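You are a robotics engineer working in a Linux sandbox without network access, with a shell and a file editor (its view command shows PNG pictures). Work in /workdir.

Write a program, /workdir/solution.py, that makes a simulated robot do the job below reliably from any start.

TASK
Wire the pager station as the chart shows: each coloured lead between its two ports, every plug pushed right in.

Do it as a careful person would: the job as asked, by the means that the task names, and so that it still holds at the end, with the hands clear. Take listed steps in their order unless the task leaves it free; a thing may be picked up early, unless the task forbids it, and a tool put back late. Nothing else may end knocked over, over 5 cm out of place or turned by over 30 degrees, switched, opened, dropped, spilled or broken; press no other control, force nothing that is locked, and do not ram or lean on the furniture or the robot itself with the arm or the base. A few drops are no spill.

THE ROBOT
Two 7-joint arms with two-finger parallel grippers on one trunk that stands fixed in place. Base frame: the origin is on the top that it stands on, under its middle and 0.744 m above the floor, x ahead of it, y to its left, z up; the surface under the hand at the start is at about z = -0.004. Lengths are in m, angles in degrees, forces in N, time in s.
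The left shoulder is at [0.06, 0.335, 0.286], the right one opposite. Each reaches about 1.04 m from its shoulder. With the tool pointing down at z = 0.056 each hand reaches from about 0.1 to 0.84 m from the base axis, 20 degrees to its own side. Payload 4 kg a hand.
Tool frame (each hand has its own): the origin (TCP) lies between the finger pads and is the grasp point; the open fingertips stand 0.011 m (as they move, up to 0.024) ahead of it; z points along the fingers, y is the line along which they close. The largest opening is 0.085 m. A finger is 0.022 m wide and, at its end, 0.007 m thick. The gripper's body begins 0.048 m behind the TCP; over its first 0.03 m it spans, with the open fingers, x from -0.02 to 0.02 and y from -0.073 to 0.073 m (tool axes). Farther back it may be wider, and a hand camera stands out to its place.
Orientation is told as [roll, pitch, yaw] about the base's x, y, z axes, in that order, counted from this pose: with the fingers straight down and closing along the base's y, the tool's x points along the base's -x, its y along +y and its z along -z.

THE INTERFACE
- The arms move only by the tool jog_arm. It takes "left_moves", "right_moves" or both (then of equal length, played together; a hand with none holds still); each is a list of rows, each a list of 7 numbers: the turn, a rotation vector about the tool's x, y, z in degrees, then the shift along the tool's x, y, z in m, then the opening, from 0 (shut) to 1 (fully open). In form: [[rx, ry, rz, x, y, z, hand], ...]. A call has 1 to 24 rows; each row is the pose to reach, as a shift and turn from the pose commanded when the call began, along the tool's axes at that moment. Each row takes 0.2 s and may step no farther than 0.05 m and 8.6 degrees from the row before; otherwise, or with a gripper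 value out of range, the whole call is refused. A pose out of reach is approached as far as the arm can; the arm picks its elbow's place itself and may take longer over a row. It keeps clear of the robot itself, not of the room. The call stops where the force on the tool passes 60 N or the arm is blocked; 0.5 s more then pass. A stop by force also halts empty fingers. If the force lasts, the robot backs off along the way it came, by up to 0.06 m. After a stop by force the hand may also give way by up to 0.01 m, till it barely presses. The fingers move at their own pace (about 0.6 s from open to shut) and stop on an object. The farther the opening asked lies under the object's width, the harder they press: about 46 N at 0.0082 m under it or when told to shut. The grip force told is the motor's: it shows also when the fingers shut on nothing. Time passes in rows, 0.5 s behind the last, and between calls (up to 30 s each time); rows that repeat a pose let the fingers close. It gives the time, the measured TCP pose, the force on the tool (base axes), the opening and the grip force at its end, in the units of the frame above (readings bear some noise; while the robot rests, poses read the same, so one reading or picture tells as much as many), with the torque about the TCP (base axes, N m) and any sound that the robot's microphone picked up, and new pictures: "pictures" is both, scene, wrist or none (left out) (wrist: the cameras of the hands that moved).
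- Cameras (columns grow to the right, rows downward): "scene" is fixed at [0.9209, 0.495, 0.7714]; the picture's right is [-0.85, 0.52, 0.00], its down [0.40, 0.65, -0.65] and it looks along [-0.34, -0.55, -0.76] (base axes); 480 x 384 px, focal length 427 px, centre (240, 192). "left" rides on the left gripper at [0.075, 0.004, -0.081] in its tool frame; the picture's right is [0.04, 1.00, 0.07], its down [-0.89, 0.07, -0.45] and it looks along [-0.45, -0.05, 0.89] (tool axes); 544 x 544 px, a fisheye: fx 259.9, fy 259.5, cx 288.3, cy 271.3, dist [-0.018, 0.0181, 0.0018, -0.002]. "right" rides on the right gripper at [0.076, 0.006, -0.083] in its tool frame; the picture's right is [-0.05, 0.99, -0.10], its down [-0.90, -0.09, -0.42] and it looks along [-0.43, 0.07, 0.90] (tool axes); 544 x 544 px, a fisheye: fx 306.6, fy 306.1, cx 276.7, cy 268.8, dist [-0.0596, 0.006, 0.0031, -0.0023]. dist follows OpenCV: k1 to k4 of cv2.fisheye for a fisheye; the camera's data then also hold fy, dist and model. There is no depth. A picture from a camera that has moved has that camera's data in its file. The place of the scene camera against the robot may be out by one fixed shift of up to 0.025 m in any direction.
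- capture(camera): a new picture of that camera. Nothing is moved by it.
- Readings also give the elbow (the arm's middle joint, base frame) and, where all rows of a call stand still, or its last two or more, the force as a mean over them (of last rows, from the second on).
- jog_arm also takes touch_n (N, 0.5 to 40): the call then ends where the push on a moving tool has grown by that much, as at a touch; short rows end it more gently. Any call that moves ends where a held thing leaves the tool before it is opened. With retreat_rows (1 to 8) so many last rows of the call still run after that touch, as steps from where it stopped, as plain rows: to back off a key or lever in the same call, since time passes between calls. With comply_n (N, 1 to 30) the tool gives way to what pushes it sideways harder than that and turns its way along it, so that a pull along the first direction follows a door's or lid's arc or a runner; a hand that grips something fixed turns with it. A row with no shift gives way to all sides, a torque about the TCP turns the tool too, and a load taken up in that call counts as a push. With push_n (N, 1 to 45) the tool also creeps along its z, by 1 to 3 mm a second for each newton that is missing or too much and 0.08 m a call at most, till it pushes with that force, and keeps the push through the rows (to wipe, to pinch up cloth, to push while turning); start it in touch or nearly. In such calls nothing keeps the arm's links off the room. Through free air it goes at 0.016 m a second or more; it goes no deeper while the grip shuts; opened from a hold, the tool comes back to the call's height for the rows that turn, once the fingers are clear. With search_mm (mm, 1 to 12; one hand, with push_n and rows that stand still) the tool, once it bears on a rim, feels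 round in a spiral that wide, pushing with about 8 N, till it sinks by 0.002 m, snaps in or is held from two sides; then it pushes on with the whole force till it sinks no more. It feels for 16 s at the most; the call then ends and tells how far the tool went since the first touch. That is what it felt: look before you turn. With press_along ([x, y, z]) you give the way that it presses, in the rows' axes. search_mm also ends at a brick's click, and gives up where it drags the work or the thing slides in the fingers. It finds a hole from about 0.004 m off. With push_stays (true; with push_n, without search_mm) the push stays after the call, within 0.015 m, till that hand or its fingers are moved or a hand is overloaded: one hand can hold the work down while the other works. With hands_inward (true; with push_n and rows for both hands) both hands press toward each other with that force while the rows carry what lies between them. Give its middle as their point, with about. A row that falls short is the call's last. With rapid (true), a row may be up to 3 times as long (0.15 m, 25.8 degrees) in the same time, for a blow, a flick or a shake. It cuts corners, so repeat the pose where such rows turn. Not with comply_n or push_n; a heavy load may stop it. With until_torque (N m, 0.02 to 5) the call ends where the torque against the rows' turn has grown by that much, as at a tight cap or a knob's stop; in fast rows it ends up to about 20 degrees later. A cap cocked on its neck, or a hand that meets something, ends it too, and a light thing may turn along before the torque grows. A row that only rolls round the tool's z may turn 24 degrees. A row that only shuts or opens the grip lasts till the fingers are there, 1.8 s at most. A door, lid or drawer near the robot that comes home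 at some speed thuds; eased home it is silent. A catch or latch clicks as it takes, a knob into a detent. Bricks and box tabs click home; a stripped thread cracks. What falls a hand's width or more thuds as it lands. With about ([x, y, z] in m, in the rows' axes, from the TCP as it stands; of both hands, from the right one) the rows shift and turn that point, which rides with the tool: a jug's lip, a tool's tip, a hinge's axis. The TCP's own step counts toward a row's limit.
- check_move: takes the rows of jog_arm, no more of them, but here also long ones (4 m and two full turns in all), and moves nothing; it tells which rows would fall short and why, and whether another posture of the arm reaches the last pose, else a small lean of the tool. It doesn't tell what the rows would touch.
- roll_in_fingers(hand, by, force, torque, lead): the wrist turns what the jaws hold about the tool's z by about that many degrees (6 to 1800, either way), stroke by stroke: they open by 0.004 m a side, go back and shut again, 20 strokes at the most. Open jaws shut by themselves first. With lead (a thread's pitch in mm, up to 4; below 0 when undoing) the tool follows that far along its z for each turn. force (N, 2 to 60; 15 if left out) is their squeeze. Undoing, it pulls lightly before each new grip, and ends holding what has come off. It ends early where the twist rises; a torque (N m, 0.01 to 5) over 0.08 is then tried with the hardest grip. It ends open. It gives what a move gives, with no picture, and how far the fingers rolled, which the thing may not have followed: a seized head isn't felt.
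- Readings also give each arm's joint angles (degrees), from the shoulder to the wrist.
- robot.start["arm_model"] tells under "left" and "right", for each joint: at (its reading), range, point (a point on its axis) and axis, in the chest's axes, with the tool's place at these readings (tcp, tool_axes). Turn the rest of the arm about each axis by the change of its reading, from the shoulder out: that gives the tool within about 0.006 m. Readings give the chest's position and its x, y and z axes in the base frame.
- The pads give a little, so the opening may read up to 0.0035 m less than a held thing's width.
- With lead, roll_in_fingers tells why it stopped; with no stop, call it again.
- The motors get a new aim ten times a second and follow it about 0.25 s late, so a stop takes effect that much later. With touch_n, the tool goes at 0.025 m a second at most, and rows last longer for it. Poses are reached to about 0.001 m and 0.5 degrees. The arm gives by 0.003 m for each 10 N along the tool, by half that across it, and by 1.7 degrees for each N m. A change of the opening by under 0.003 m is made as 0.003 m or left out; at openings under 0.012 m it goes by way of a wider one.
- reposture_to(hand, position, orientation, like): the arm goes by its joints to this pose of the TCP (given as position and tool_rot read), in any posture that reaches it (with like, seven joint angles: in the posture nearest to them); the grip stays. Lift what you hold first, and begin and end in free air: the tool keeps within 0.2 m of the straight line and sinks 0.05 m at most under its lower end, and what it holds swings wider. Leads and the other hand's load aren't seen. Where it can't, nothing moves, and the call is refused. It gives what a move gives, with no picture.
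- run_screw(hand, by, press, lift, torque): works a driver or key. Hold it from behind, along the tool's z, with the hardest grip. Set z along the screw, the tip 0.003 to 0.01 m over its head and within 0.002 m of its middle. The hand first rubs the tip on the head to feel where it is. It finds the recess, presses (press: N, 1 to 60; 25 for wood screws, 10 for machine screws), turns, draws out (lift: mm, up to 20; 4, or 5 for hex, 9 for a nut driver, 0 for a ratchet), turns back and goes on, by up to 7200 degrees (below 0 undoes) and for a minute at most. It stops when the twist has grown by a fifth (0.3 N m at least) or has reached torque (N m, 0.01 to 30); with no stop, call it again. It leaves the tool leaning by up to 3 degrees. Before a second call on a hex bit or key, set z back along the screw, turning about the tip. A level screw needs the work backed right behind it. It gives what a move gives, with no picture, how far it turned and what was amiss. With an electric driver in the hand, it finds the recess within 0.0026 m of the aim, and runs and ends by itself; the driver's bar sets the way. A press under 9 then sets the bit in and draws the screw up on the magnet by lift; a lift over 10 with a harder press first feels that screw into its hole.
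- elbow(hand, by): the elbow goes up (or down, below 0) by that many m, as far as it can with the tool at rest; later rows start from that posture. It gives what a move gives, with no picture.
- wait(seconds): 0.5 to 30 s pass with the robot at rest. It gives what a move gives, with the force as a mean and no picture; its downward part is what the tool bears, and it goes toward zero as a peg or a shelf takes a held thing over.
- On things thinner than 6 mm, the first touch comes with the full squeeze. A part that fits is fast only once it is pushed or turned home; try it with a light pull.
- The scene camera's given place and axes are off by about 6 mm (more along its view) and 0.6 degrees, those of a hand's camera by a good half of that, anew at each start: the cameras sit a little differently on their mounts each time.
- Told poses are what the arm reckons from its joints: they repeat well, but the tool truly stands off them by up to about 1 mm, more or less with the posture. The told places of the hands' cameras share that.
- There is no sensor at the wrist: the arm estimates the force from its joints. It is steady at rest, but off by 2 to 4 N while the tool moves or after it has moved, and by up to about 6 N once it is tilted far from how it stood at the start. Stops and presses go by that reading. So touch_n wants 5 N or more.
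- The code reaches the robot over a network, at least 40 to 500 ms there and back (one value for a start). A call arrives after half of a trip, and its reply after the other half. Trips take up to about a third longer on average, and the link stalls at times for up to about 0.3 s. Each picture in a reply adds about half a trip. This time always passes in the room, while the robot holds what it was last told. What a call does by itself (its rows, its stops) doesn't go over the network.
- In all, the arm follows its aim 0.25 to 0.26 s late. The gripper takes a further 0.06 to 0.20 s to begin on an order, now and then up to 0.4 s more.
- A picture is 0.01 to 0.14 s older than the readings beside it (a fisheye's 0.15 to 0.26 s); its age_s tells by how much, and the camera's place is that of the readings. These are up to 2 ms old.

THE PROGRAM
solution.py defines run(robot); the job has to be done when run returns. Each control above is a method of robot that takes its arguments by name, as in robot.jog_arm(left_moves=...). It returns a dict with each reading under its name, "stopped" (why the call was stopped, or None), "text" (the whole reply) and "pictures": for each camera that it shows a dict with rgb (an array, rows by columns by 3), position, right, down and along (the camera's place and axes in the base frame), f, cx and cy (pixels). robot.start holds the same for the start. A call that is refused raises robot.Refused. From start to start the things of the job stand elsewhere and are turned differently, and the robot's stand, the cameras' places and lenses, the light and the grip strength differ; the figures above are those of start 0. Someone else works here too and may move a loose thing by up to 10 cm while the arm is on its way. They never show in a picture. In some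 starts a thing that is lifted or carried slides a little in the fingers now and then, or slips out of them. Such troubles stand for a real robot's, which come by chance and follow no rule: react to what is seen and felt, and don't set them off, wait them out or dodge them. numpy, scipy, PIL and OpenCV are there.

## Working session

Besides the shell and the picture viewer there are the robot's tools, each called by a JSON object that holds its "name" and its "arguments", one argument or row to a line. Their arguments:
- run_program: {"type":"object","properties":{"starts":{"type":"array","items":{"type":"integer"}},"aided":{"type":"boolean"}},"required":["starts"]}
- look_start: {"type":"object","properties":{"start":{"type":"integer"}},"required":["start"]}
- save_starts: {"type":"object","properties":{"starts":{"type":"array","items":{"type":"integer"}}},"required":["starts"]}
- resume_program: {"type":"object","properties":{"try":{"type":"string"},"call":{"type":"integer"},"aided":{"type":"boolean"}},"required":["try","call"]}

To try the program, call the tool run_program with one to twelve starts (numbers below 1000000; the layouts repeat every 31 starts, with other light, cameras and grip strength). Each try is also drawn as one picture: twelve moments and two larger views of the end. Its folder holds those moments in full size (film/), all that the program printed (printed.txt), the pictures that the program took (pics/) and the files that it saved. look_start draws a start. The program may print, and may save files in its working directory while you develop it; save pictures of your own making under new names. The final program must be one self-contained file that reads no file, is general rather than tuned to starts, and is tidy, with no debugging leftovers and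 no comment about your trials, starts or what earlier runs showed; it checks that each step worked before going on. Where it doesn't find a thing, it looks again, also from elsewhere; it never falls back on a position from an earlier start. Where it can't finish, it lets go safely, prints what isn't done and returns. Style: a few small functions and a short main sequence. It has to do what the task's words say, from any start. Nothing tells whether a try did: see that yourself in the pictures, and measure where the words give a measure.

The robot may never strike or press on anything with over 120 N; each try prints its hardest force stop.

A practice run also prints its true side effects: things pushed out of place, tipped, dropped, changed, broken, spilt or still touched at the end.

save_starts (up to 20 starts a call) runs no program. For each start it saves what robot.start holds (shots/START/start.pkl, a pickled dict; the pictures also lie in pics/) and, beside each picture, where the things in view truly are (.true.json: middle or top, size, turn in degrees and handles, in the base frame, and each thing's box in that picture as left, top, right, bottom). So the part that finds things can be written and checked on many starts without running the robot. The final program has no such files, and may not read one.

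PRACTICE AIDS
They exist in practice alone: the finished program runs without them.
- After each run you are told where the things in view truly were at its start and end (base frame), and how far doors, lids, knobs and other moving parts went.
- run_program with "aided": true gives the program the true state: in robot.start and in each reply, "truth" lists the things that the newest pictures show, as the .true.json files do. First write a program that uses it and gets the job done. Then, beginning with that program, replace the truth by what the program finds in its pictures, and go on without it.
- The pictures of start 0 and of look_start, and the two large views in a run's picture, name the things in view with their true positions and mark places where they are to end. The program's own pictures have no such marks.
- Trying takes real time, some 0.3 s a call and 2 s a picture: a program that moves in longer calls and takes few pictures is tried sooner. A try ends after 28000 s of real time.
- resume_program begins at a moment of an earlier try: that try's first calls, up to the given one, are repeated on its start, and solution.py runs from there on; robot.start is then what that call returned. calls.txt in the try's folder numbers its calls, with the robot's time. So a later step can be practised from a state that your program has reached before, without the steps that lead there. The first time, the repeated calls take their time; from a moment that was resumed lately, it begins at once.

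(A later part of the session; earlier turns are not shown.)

View /workdir/dev/m.png

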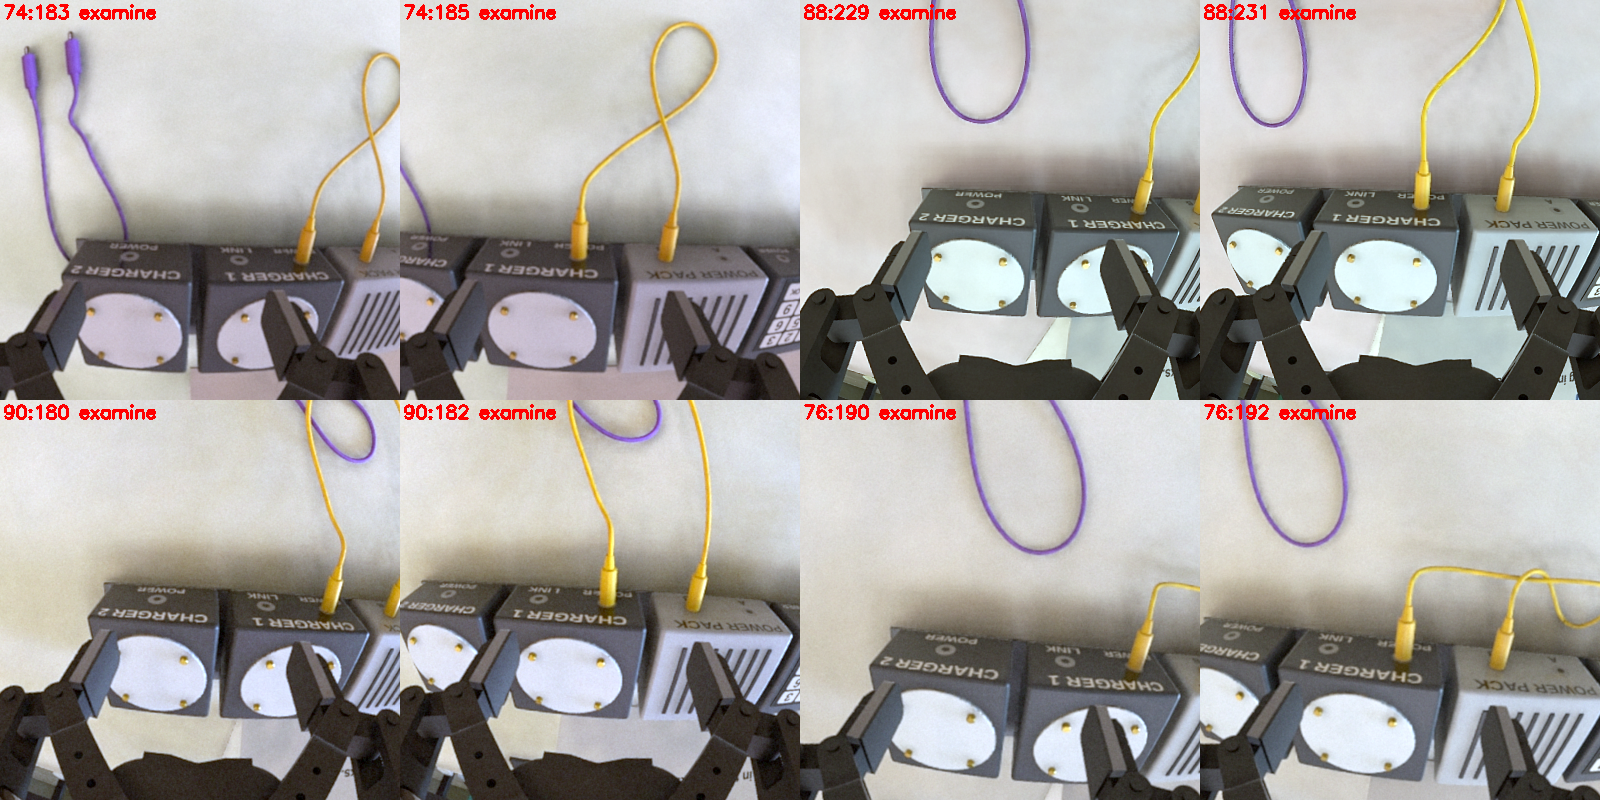

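```bash
cd /workdir && wc -l src/*.py && cat src/1_head.py src/2_station.py
```

```text
  263 src/1_head.py
   76 src/2_station.py
   47 src/3_chart.py
   94 src/4_plug.py
  115 src/5_hand.py
  495 src/6_job.py
 1090 total
"""Wires the pager station as its chart shows.

The hands' cameras find the station, read the chart and find the plugs. One hand takes a plug
from the table and pushes it into its port while the other holds the station down.
Lengths are in m, angles in degrees, forces in N.
"""
from contextlib import contextmanager, suppress
from dataclasses import dataclass, replace
from itertools import combinations, product

import cv2
import numpy as np
from scipy import ndimage
from scipy.optimize import minimize
from scipy.spatial.transform import Rotation

UP = np.array([0.0, 0.0, 1.0])

# Robot
FULL_OPENING = 0.085
FINGERTIP = 0.0242          # ahead of the TCP, with the fingers nearly shut
WRIST = 0.31                # behind the TCP
EASY_REACH = 0.68           # from shoulder to wrist, with the elbow still bent
FULL_REACH = 0.715
PAD_HALF_WIDTH = 0.011
GIVE = np.array([0.0006, 0.0006, 0.0002])   # of the arm, for each newton

# Station. Its frame: x out of the front, y along the row of units, z up from the table.
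PORTS = np.array([-0.2995, -0.208, -0.136, -0.0833, -0.0306, 0.0385, 0.0922, 0.1603, 0.214, 0.2995])
PORT_HEIGHT = 0.035
JACK_PORTS = range(4)       # these take thin, long pins; the others take power plugs
STATION_HEIGHT = 0.066
STATION_DEPTH = 0.105
BASE_RIM = 0.0045           # by which the base plate stands out
UNITS = ((-0.346, -0.252, 0.2), (-0.240, -0.176, 1.0), (-0.164, -0.003, 0.2),
         (0.009, 0.122, 0.7), (0.134, 0.240, 0.2), (0.252, 0.346, 0.2))   # from, to, lightness
BARE_TOPS = np.array([-0.208, -0.127, 0.03, 0.065, 0.1, 0.187, 0.299])    # no keys to press here

# Leads
COLOURS = {"red": (-42, 23, 0.36), "yellow": (23, 80, 0.34), "green": (80, 180, 0.23),
           "blue": (180, 243, 0.29), "purple": (243, 318, 0.22)}    # hue from, to, least saturation
PLUG_HALF_LENGTH = 0.0143   # of the coloured body
PLUG_RADIUS = 0.0057

# Handling
ROUNDS = 45                 # of looking at the table and then handling one plug
SURVEY_PLACES = ((0.08, 0.22), (0.11, 0.27), (0.03, 0.17))      # ahead of the station, aside
CARRY_HEIGHT = 0.1          # of the TCP over the table
HANGING_HEIGHT = 0.49       # at which a whole lead hangs free
PLUG_OPENING = 0.021        # of the fingers around a plug
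GRIP_PLACES = (-0.003, -0.025, 0.013)   # along the plug from the middle of its body, the best first
HOLD_DOWN_FORCE = 42
SEARCH_FORCE = 23
SEATING_FORCES = (28, 32)
ROCKING = (0, 0, 0, 0, 0, 0, 0, 2, 4, 6, 3, 0, -2, -4, -2, 0)
SAG = 2.5                   # by which the push tips the plug
TOUCH = 8
CORD_FORCE = 11             # the most that a carried lead may pull
TILT = 10                   # of the station, to free a lead that lies under it
UNPLUGGING_FORCE = 38


class Setback(Exception):
    """A step did not work out; the table has to be looked at again."""


# ---------------------------------------------------------------- geometry

def unit(vector):
    return vector / max(np.linalg.norm(vector), 1e-9)


def turn(rotation_vector):
    return Rotation.from_rotvec(rotation_vector, degrees=True).as_matrix()


def heading(yaw, pitch=0.0):
    yaw, pitch = np.radians([yaw, pitch])
    return np.array([np.cos(yaw) * np.cos(pitch), np.sin(yaw) * np.cos(pitch), np.sin(pitch)])


def yaw_of(vector):
    return np.degrees(np.arctan2(vector[1], vector[0]))


def wrap(angle, lowest=-180.0):
    return (angle - lowest) % 360 + lowest


def swing(start, end):
    """The rotation vector that turns one direction into another by the shortest way."""
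    normal = np.cross(start, end)
    return unit(normal) * np.degrees(np.arctan2(np.linalg.norm(normal), start @ end))


def attitude(yaw, lean=(0.0, 0.0, 0.0)):
    """Tool axes: fingers down and camera looking towards yaw, then turned by lean."""
    return turn(lean) @ turn(yaw * UP) @ np.diag([-1.0, 1.0, -1.0])


def yaw_and_lean(axes):
    lean = swing(-UP, axes[:, 2])
    return yaw_of(-turn(-lean) @ axes[:, 0]), lean


def grid(xs, ys, zs):
    return np.stack(np.meshgrid(xs, ys, zs, indexing="ij"), axis=-1).squeeze()


def maximise(score, start, steps):
    """Local search; returns the best parameters and their score."""
    start, steps = np.asarray(start, float), np.asarray(steps, float)
    simplex = np.vstack([np.zeros(len(start)), np.eye(len(start))])
    for size in (1.0, -0.5):
        best = minimize(lambda x: -score(start + x * steps), simplex[0], method="Nelder-Mead",
                        options={"initial_simplex": size * simplex, "xatol": 0.02, "fatol": 1e-4})
        start = start + best.x * steps
    return start, -best.fun


@dataclass
class Station:
    origin: np.ndarray
    yaw: float
    scale: float = 1.0

    def at(self, points):
        return self.origin + self.scale * np.asarray(points) @ turn(self.yaw * UP).T

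    def local(self, points):
        return (points - self.origin) @ turn(self.yaw * UP) / self.scale

    def port(self, index):
        return self.at([0, PORTS[index], PORT_HEIGHT])

    @property
    def outward(self):
        return heading(self.yaw)

    @property
    def along(self):
        return heading(self.yaw + 90)


@dataclass
class Plug:
    colour: str
    centre: np.ndarray      # of the coloured body
    axis: np.ndarray        # towards the pin

    def at(self, points):
        side = unit(np.cross(UP, self.axis))
        return self.centre + np.asarray(points) @ [self.axis, side, np.cross(self.axis, side)]

    @property
    def front(self):
        return self.centre + PLUG_HALF_LENGTH * self.axis


# ---------------------------------------------------------------- pictures

class View:
    """A picture from a hand's camera."""

    def __init__(self, picture, hand):
        self.lens = picture
        self.position = picture["position"] + hand.axes @ hand.camera_shift
        self.axes = np.column_stack([picture[name] for name in ("right", "down", "along")])
        rgb = np.float32(picture["rgb"])
        self.grey = rgb.mean(axis=2)
        self.visible = self._lens_circle()
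        self._hide_gripper(hand)
        self.hue, self.saturation = balanced(rgb, self.visible > 0, self._lens_circle() > self.visible)
        self.colours = {colour: self.mask(colour) for colour in COLOURS}
        self.leads = sum(self.colours.values())

    def mask(self, colour, boost=1.0):
        """How surely each pixel has this colour, from 0 to 1."""
        low, high, least = COLOURS[colour]
        return np.clip(0.5 + (boost * self.saturation - least) / 0.16, 0, 1) * (wrap(self.hue, low) < high)

    def pixels(self, points):
        lens, ray = self.lens, (points - self.position) @ self.axes
        off_axis = np.maximum(np.hypot(ray[..., 0], ray[..., 1]), 1e-9)
        angle = np.minimum(np.arctan2(off_axis, ray[..., 2]), 1.4)
        radius = angle * np.polyval([*lens["dist"][::-1], 1.0], angle ** 2)
        return (ray[..., :2] * (radius / off_axis)[..., None] * (lens["f"], lens["fy"])
                + (lens["cx"], lens["cy"]))

    def sample(self, image, points):
        return values_at(image, self.pixels(points))

    def hide(self, corners):
        cv2.fillConvexPoly(self.visible, cv2.convexHull(np.int32(self.pixels(corners.reshape(-1, 3)))), 0)

    def _lens_circle(self):
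        middle = int(self.lens["cx"]), int(self.lens["cy"])
        rim = self.pixels(self.position + self.axes @ heading(0, 32))
        return cv2.circle(np.zeros_like(self.grey), middle, int(np.linalg.norm(rim - middle)), 1, -1)

    def _hide_gripper(self, hand):
        pad, tip = hand.width / 2, FINGERTIP - 0.013 * (hand.width / FULL_OPENING) ** 2
        parts = (grid([-0.012, 0.012], [pad - 0.001, pad + 0.016], [tip - 0.04, tip + 0.002]),
                 grid([-0.018, 0.018], [pad, pad + 0.04], [tip - 0.06, tip - 0.036]),
                 grid([-0.02, 0.025], [0.005, 0.04, 0.075], [-0.07, -0.04]),
                 grid([-0.04, 0.04], [0.0, 0.04, 0.08], [-0.08, -0.052]))
        for part in parts:
            for side in (-1, 1):
                self.hide(hand.position + part * (1, side, 1) @ hand.axes.T)


def values_at(image, pixels):
    return ndimage.map_coordinates(image, [pixels[..., 1], pixels[..., 0]], order=1)


def typical(pixels, low, high):
    """The mean colour of the pixels between two percentiles of brightness."""
    ranked = pixels[pixels.sum(axis=1).argsort()]
    return ranked[len(ranked) * low // 100:len(ranked) * high // 100].mean(axis=0)


def balanced(rgb, visible, gripper):
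    """Hue and saturation, with the light background as white and the gripper as grey."""
    def measure(white):
        level = dark.mean() / white.mean(axis=-1, keepdims=True)
        even = np.maximum(level + (rgb - dark) * (1 - level) / np.maximum(white - dark, 1), 0)
        hue, saturation, value = cv2.split(cv2.cvtColor(np.float32(even), cv2.COLOR_RGB2HSV))
        return hue, saturation * value / (value + 0.15), value

    rgb = cv2.GaussianBlur(rgb, (0, 0), 0.6)
    white, dark = typical(rgb[visible], 65, 85), typical(rgb[gripper], 10, 35)
    _, saturation, value = measure(white)
    plain = (visible & (saturation < 0.25) & (value > 0.5))[::4, ::4, None]
    tint = ((ndimage.gaussian_filter(rgb[::4, ::4] * plain, (6, 6, 0)) + 0.02 * white)
            / (ndimage.gaussian_filter(np.float32(plain), (6, 6, 0)) + 0.02))
    return measure(cv2.resize(tint, visible.shape[::-1]))[:2]


def camera_shift(view, hand):
    """How far the camera truly sits from its told place, by the outline of the open pads."""
    corner = np.radians(np.linspace(0, 90, 5))
    x = np.r_[0.006 + 0.005 * np.cos(corner[2:]), np.linspace(0.004, -0.004, 5),
              -0.006 - 0.005 * np.sin(corner), np.full(10, -0.011)]
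    z = np.r_[0.006 + 0.005 * np.sin(corner[2:]), np.full(5, 0.011),
              0.006 + 0.005 * np.cos(corner), np.linspace(0.003, -0.022, 10)]
    brightness = np.log(view.grey + 20)

    def contrast(shift, reach):
        steps = []
        for side in (-1, 1):
            outline = np.column_stack([x, np.full(len(x), side * hand.width / 2), z])
            edge = view.pixels(hand.position + (outline - shift[..., None, :]) @ hand.axes.T)
            across = np.gradient(edge, axis=-2)[..., ::-1] * (-side, side)
            across *= reach / np.linalg.norm(across, axis=-1, keepdims=True)
            steps.append(values_at(brightness, edge + across) - values_at(brightness, edge - across))
        return np.mean(steps, axis=(0, -1))

    shifts = grid(*[np.linspace(-0.009, 0.009, 19)] * 3).reshape(-1, 3)
    rough = shifts[contrast(shifts, 2.0).argmax()]
    shift, sharpness = maximise(lambda shift: contrast(shift, 1.0), rough, [0.001] * 3)
    return shift if sharpness > 0.2 else None


# ---------------------------------------------------------------- finding the station

def station_top(step):
    """Points on the station's top and how light each is."""
    points = grid(np.arange(-STATION_DEPTH + 0.002, -0.002, step), np.arange(-0.344, 0.344, step),
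                  STATION_HEIGHT)
    x, y = points[..., 0], points[..., 1]
    lightness = np.full(x.shape, 0.2, np.float32)
    for low, high, value in UNITS:
        lightness[(y > low) & (y < high)] = value
    keypad = (abs(y + 0.0525) < 0.0365) & (abs(x + 0.043) < 0.039)
    vents = (abs(y - 0.065) < 0.042) & (abs(x + 0.052) < 0.038)
    discs = (np.hypot(x + 0.052, y - 0.187) < 0.042) | (np.hypot(x + 0.052, y - 0.299) < 0.042)
    lightness[keypad], lightness[vents], lightness[discs] = 0.8, 0.55, 1.0
    return points, lightness


def correlation(first, second, weight):
    (first_spread, joint), (_, second_spread) = np.cov(first.ravel(), second.ravel(),
                                                       aweights=weight.ravel() + 1e-9)
    return joint / np.sqrt(first_spread * second_spread + 1e-9)


def search_station(views):
    """The station's rough place, from a top view of the whole table."""
    points, lightness = station_top(0.005)
    area = grid(np.arange(-0.28, 0.2, 0.005), np.arange(-0.7, 0.7, 0.005), STATION_HEIGHT)
    whites = [np.percentile(view.grey[view.visible > 0], 75) for view in views]
    found = []
    for yaw in range(-36, 37, 3):
        frame = Station(np.array([0.47, 0.0, 0.0]), yaw)
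        plane = frame.at(area)
        seen = sum(view.sample(view.visible, plane) for view in views)
        light = sum(view.sample(view.grey * view.visible, plane) / white for view, white in zip(views, whites))
        top = np.float32((light + 0.01 * lightness.mean()) / (seen + 0.01))
        _, match, _, (column, row) = cv2.minMaxLoc(cv2.matchTemplate(top, lightness, cv2.TM_CCOEFF_NORMED))
        found.append((match, Station(frame.at(area[row, column] - points[0, 0]), yaw)))
    return max(found, key=lambda entry: entry[0])[1]


def find_station(views, table, expected):
    """The station as the views show it, where it is expected or anywhere else, or None."""
    points, lightness = station_top(0.002)

    def station_of(x, y, yaw, scale):
        return Station(np.array([x, y, table]), yaw, scale)

    def likeness(parameters):
        top = station_of(*parameters).at(points)
        seen = [view.sample(view.visible, top) for view in views]
        return sum(part.mean() * correlation(view.sample(view.grey, top), lightness, part)
                   for view, part in zip(views, seen)) / max(sum(seen).mean(), 0.7)

    fits = [maximise(likeness, [*rough.origin[:2], rough.yaw, rough.scale], [0.005, 0.005, 1.5, 0.02])
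            for rough in (expected, search_station(views))]
    best, match = max(fits, key=lambda fit: fit[1])
    return station_of(*best) if match > 0.65 and abs(best[3] - 1) < 0.12 else None


def find_port(view, station, index):
    """The mouth of a free port near where the station's place puts it, or None."""
    step = 0.0003
    face = next(value for low, high, value in UNITS if low < PORTS[index] < high)
    radius = np.linalg.norm(grid(0, *[np.arange(-33, 34) * step] * 2), axis=-1)
    hole = 0.002 if index in JACK_PORTS else 0.003
    pattern = np.select([radius < hole, radius < 0.0075], [0.05, 0.65], face)
    pattern = cv2.GaussianBlur(np.float32(pattern), (0, 0), 2)
    plane = station.at(grid(0, *[np.arange(-70, 71) * step] * 2) + (0, PORTS[index], PORT_HEIGHT))
    matches = cv2.matchTemplate(view.sample(view.grey, plane), pattern, cv2.TM_CCOEFF_NORMED)
    _, match, _, (column, row) = cv2.minMaxLoc(matches)
    if match < 0.6:
        return None
    ray = plane[row + 33, column + 33] - view.position
    return view.position + ray * (station.port(index)[2] - view.position[2]) / ray[2]
```

```bash
cd /workdir && cat src/3_chart.py src/4_plug.py src/5_hand.py
```

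```text
# ---------------------------------------------------------------- reading the chart

def mean_over(image, shape):
    return cv2.filter2D(image, -1, np.float32(shape / shape.sum()), borderType=cv2.BORDER_CONSTANT)


def peaks(score, count, spacing):
    """The highest places of a map, as (row, column), at least spacing cells apart."""
    score, found = score.copy(), []
    for _ in range(count):
        row, column = np.unravel_index(score.argmax(), score.shape)
        found.append((row, column))
        cv2.circle(score, (int(column), int(row)), spacing, -9, -1)
    return found


def chart_dots(chart):
    """The likeliest dots in a map of one colour from which a line hangs, as (column, row, score)."""
    up, side = np.mgrid[-24:25, -24:25]
    radius = np.hypot(up, side)
    widened = cv2.dilate(chart, np.ones((1, 11)))
    dot = mean_over(chart, radius < 3)
    line = mean_over(widened, (side == 0) & (up < -6))
    around = mean_over(chart, (abs(radius - 12) < 2) & (up > -5))
    above = mean_over(widened, (side == 0) & (abs(up - 13) < 3))
    score = np.minimum(dot, 2 * line) - 4 * around - above
    return [(column, row, score[row, column]) for row, column in peaks(score, 3, 20)]


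def chart_colours(view, station):
    """The colour for each port, or None. The chart draws the ports as a row of dots, in the
    station's own order and spacing, and each lead as a line that hangs from two of them."""
    slope = station.at([-0.26, 0, 0.16]), heading(station.yaw + 180, 65), station.along
    cells = grid(np.arange(-0.15, 0.16, 0.001), np.arange(-0.4, 0.4, 0.001), 0)[..., :2]
    pixels = view.pixels(slope[0] + cells @ slope[1:])
    for boost in (1.3, 1.0, 1.7):
        dots = [[(*dot, colour) for dot in chart_dots(values_at(view.mask(colour, boost), pixels)) if dot[2] > 0.3]
                for colour in COLOURS]
        for pairs in product(*[combinations(same, 2) for same in dots]):
            columns, rows, _, colours = zip(*sorted(sum(pairs, ())))
            misses = [places - np.polyval(np.polyfit(PORTS, places, 2), PORTS) for places in (columns, rows)]
            if np.hypot(*misses).max() < 0.017 * (columns[-1] - columns[0]):
                log('chart', boost, min(_), np.hypot(*misses).max() / (columns[-1] - columns[0]), min(rows), max(rows))
                return colours
    return None


# ---------------------------------------------------------------- finding plugs

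def outline_match(view, plug, scale):
    """From 0 to 1, how well the colour's edge in the picture follows this plug's outline."""
    sight = unit(plug.centre - view.position)
    side = unit(np.cross(sight, plug.axis))
    near = np.cross(side, plug.axis) * np.sign(sight @ plug.axis)
    radius, half = scale * PLUG_RADIUS, scale * PLUG_HALF_LENGTH
    angles = np.radians(np.linspace(-70, 70, 10))[:, None]
    rim = half * plug.axis + 0.92 * radius * (np.sin(angles) * side + np.cos(angles) * near)
    flank = np.linspace(-half, half, 10)[1:-1, None] * plug.axis
    taper = np.linspace(0.004, 0.009, 3)[:, None]
    edges = [(rim, plug.axis), (-rim[[0, 1, -2, -1]], -plug.axis)]
    for way in (side, -side):
        edges += [(flank + radius * way, way),
                  (-(half + taper) * plug.axis + scale * (0.004 - 0.17 * taper) * way, way)]
    points = plug.centre + np.vstack([edge for edge, _ in edges])
    outward = np.vstack([np.broadcast_to(way, edge.shape) for edge, way in edges])
    offsets = np.array([-0.0014, -0.0005, 0.0005, 0.0014])
    seen = view.sample(view.colours[plug.colour], points + offsets[:, None, None] * outward)
    return seen[:2].mean() - seen[2:].mean()


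def spot_plugs(view, colour, middle, extent):
    """The plugs of one colour that lie about level with middle and within extent of it."""
    step = 0.0015
    plane = middle + grid(np.arange(-extent[0], extent[0], step), np.arange(-extent[1], extent[1], step), 0)
    mask = view.colours[colour] * view.visible
    top = view.sample(mask, plane)
    thickness = cv2.GaussianBlur(top, (0, 0), 3) - cv2.GaussianBlur(top, (0, 0), 12)
    body = grid(np.linspace(-0.012, 0.012, 7), [-0.0035, 0, 0.0035], 0).reshape(-1, 3)
    tail = grid(np.linspace(-0.028, -0.017, 5), 0, 0)
    ahead = grid([0.02, 0.023, 0.026], [-0.002, 0, 0.002], 0).reshape(-1, 3)
    beside = grid(np.linspace(-0.016, 0.016, 7), [-0.009, 0.009], 0).reshape(-1, 3)
    parts = ((body, 1.0), (tail, 0.3), (ahead, -0.3), (beside, -0.7))
    found = []
    for cell in peaks(thickness, 6, 8):
        if thickness[cell] < 0.3:
            break
        centres = plane[cell] + grid(*[np.arange(-6, 7) * step] * 2, 0).reshape(-1, 1, 3)
        yaws = np.arange(0, 360, 10)
        turns = turn(yaws[:, None] * UP).transpose(0, 2, 1)[:, None]
        scores = sum(weight * view.sample(mask, centres + part @ turns).mean(axis=-1)
                     for part, weight in parts)
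        which_yaw, which_centre = np.unravel_index(scores.argmax(), scores.shape)
        found.append((scores.max(), Plug(colour, centres[which_centre, 0], heading(yaws[which_yaw]))))
    return [(score, plug) for score, plug in found if score > 0.85]


def best_apart(scored, count):
    """The best of the scored plugs, each taken once."""
    plugs = []
    for _, plug in sorted(scored, key=lambda entry: -entry[0]):
        if all(np.linalg.norm(plug.centre - other.centre) > 0.02 for other in plugs):
            plugs.append(plug)
    return plugs[:count]


def fit_plug(views, guesses, scale):
    """The plug that fits the views best, starting from the best of the guesses, and how well it fits."""
    def match(plug):
        return np.mean([outline_match(view, plug, scale) for view in views])

    def plug_of(x, y, z, yaw, pitch):
        return Plug(guess.colour, np.array([x, y, z]), heading(yaw, pitch))

    guess = max(guesses, key=match)
    start = [*guess.centre, yaw_of(guess.axis), np.degrees(np.arcsin(guess.axis[2]))]
    best, fit = maximise(lambda pose: match(plug_of(*pose)), start, [0.001, 0.001, 0.0015, 4, 4])
    return plug_of(*best), fit


def locate_plug(views, rough, station):
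    """A plug's place, height and slope from two close views, and how well they fit."""
    fits = [(rough, 0.0)]
    heights = station.origin[2] + PLUG_RADIUS + np.arange(0, 0.055, 0.0025)
    for view in views:
        for seen in best_apart(spot_plugs(view, rough.colour, rough.centre, (0.05, 0.05)), 2):
            sight = view.position - seen.centre
            centres = seen.centre + np.outer((heights - seen.centre[2]) / sight[2], sight)
            for way in (1, -1):
                guesses = [Plug(rough.colour, centre, way * unit(seen.axis + slope * unit(sight)))
                           for centre in centres for slope in (0, -0.4, 0.4)]
                fits.append(fit_plug(views, guesses, station.scale))
    return max(fits[1:] or fits, key=lambda fit: fit[1] - 5 * np.hypot(*(fit[0].centre - rough.centre)[:2]))


def clutter(view, plug, along):
    """How much of the room for the fingers is taken by leads, for a grip at this place on the plug."""
    room = grid(along + np.linspace(-0.013, 0.013, 27), np.linspace(-0.02, 0.02, 41), -0.002)
    itself = view.sample(view.colours[plug.colour], plug.at(room)) * (abs(room[..., 1]) < 0.009)
    return (view.sample(view.leads, plug.at(room)) - itself).mean()


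# ---------------------------------------------------------------- moving

class Hand:
    """One arm with its gripper and camera."""

    def __init__(self, robot, side):
        self.robot, self.side = robot, side
        self.sign = 1 if side == "left" else -1
        self.shoulder = np.array([0.06, 0.335 * self.sign, 0.286])
        self.camera_shift = np.zeros(3)
        self.table = 0.0
        self.calibrated = False
        self.held = None        # the plug between the fingers, in the tool's frame
        self.sounds = ""
        self._read(robot.start)
        self.opening = min(self.width, FULL_OPENING)

    def _read(self, reply):
        self.position = np.array(reply[self.side + "_position"])
        angles = Rotation.from_euler("xyz", reply[self.side + "_tool_rot"], degrees=True)
        self.axes = angles.as_matrix() @ attitude(0)
        self.force = np.array(reply[self.side + "_wrist_force"])
        self.width = reply[self.side + "_width"]
        self.last_joint = reply[self.side + "_joint angles"][6]
        self.sounds += str(reply.get("heard") or "")

    def heard(self, sound):
        """Whether this sound came during the hand's moves since it was last asked for."""
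        came, self.sounds = sound in self.sounds, self.sounds.replace(sound, "")
        return came

    @property
    def upright(self):
        """The tool's axes without their lean."""
        return attitude(yaw_and_lean(self.axes)[0])

    @property
    def plug(self):
        """The held plug in the base frame."""
        return Plug(self.held.colour, self.position + self.axes @ self.held.centre, self.axes @ self.held.axis)

    def over(self, place, height):
        return np.array([place[0], place[1], self.table + height])

    def jog(self, poses, **options):
        """Runs through poses (position, axes), counted from the last reading."""
        rows = [[*Rotation.from_matrix(self.axes.T @ axes).as_rotvec(degrees=True),
                 *(position - self.position) @ self.axes, self.opening / FULL_OPENING]
                for position, axes in poses]
        reply = self.robot.jog_arm(**{self.side + "_moves": np.array(rows).tolist()}, **options)
        self._read(reply)
        return reply

    def shift(self, by, rows=1, **options):
        return self.jog([(self.position + by * (row + 1) / rows, self.axes) for row in range(rows)],
                        **options)

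    def grip(self, opening):
        self.opening = opening
        self.shift(0 * UP)

    def relax(self, free):
        """Gives way until the force is back at its free reading."""
        self.shift(GIVE * (self.force - free), rows=2)

    def withdraw(self):
        """Backs off along the fingers to well above the station."""
        rise = self.table + 0.18 - self.position[2]
        if rise > 0.01:
            self.shift(rise * self.axes[:, 2] / self.axes[2, 2], rows=6)

    def look(self):
        return View(self.shift(0 * UP, pictures="wrist")["pictures"][self.side], self)

    def reaching(self, position, axes):
        """The axes, leaning no more than it takes to keep the wrist within reach."""
        leans = grid(np.arange(-40, 41, 2), np.arange(-50, 51, 2), 0).reshape(-1, 3)
        leaning = axes @ turn(leans)
        reach = np.linalg.norm(position - WRIST * leaning[:, :, 2] - self.shoulder, axis=1)
        strain = 300 * np.maximum(reach, EASY_REACH) + 5000 * np.maximum(reach, FULL_REACH)
        return leaning[np.argmin(abs(leans) @ (3, 1, 0) + strain)]

    def _path(self, position, axes, step):
        """A straight path that turns the way round which the last joint has room for."""
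        (yaw, lean), (end_yaw, end_lean) = yaw_and_lean(self.axes), yaw_and_lean(axes)
        bearing, end_bearing = yaw_of(self.position - self.shoulder), yaw_of(position - self.shoulder)
        joint = wrap(180 - self.sign * (yaw - bearing), self.last_joint - 180)
        end_joint = 180 - self.sign * (end_yaw - end_bearing)
        nearest = wrap(end_joint, joint - 180)
        end_joint = nearest if abs(nearest - joint) < 25 else wrap(end_joint, -165)
        spin = end_bearing - bearing - self.sign * (end_joint - joint)
        rows = 1 + int(max(np.linalg.norm(position - self.position) / step,
                           (abs(spin) + np.linalg.norm(end_lean - lean)) / 7.5))
        return [(self.position + part * (position - self.position),
                 attitude(yaw + part * spin, lean + part * (end_lean - lean)))
                for part in np.arange(1, rows + 1) / rows]

    def reach(self, position, axes, step=0.04, within=0.004, **options):
        """Goes to a pose and corrects what is left over; tells whether it got there."""
        for _ in range(5):
            stopped = self.jog(self._path(position, axes, step)[:24], **options)["stopped"]
            miss = np.linalg.norm(position - self.position)
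            twist = np.degrees(Rotation.from_matrix(self.axes.T @ axes).magnitude())
            if stopped or (miss < within and twist < 1.5):
                break
        return miss < max(within, 0.005) and twist < 3

    def move(self, position, axes, **options):
        if not self.reach(position, axes, **options):
            raise Setback(f"the {self.side} hand did not get to its place")

    def hover(self, position, axes, **options):
        self.move(position, self.reaching(position, axes), **options)
```

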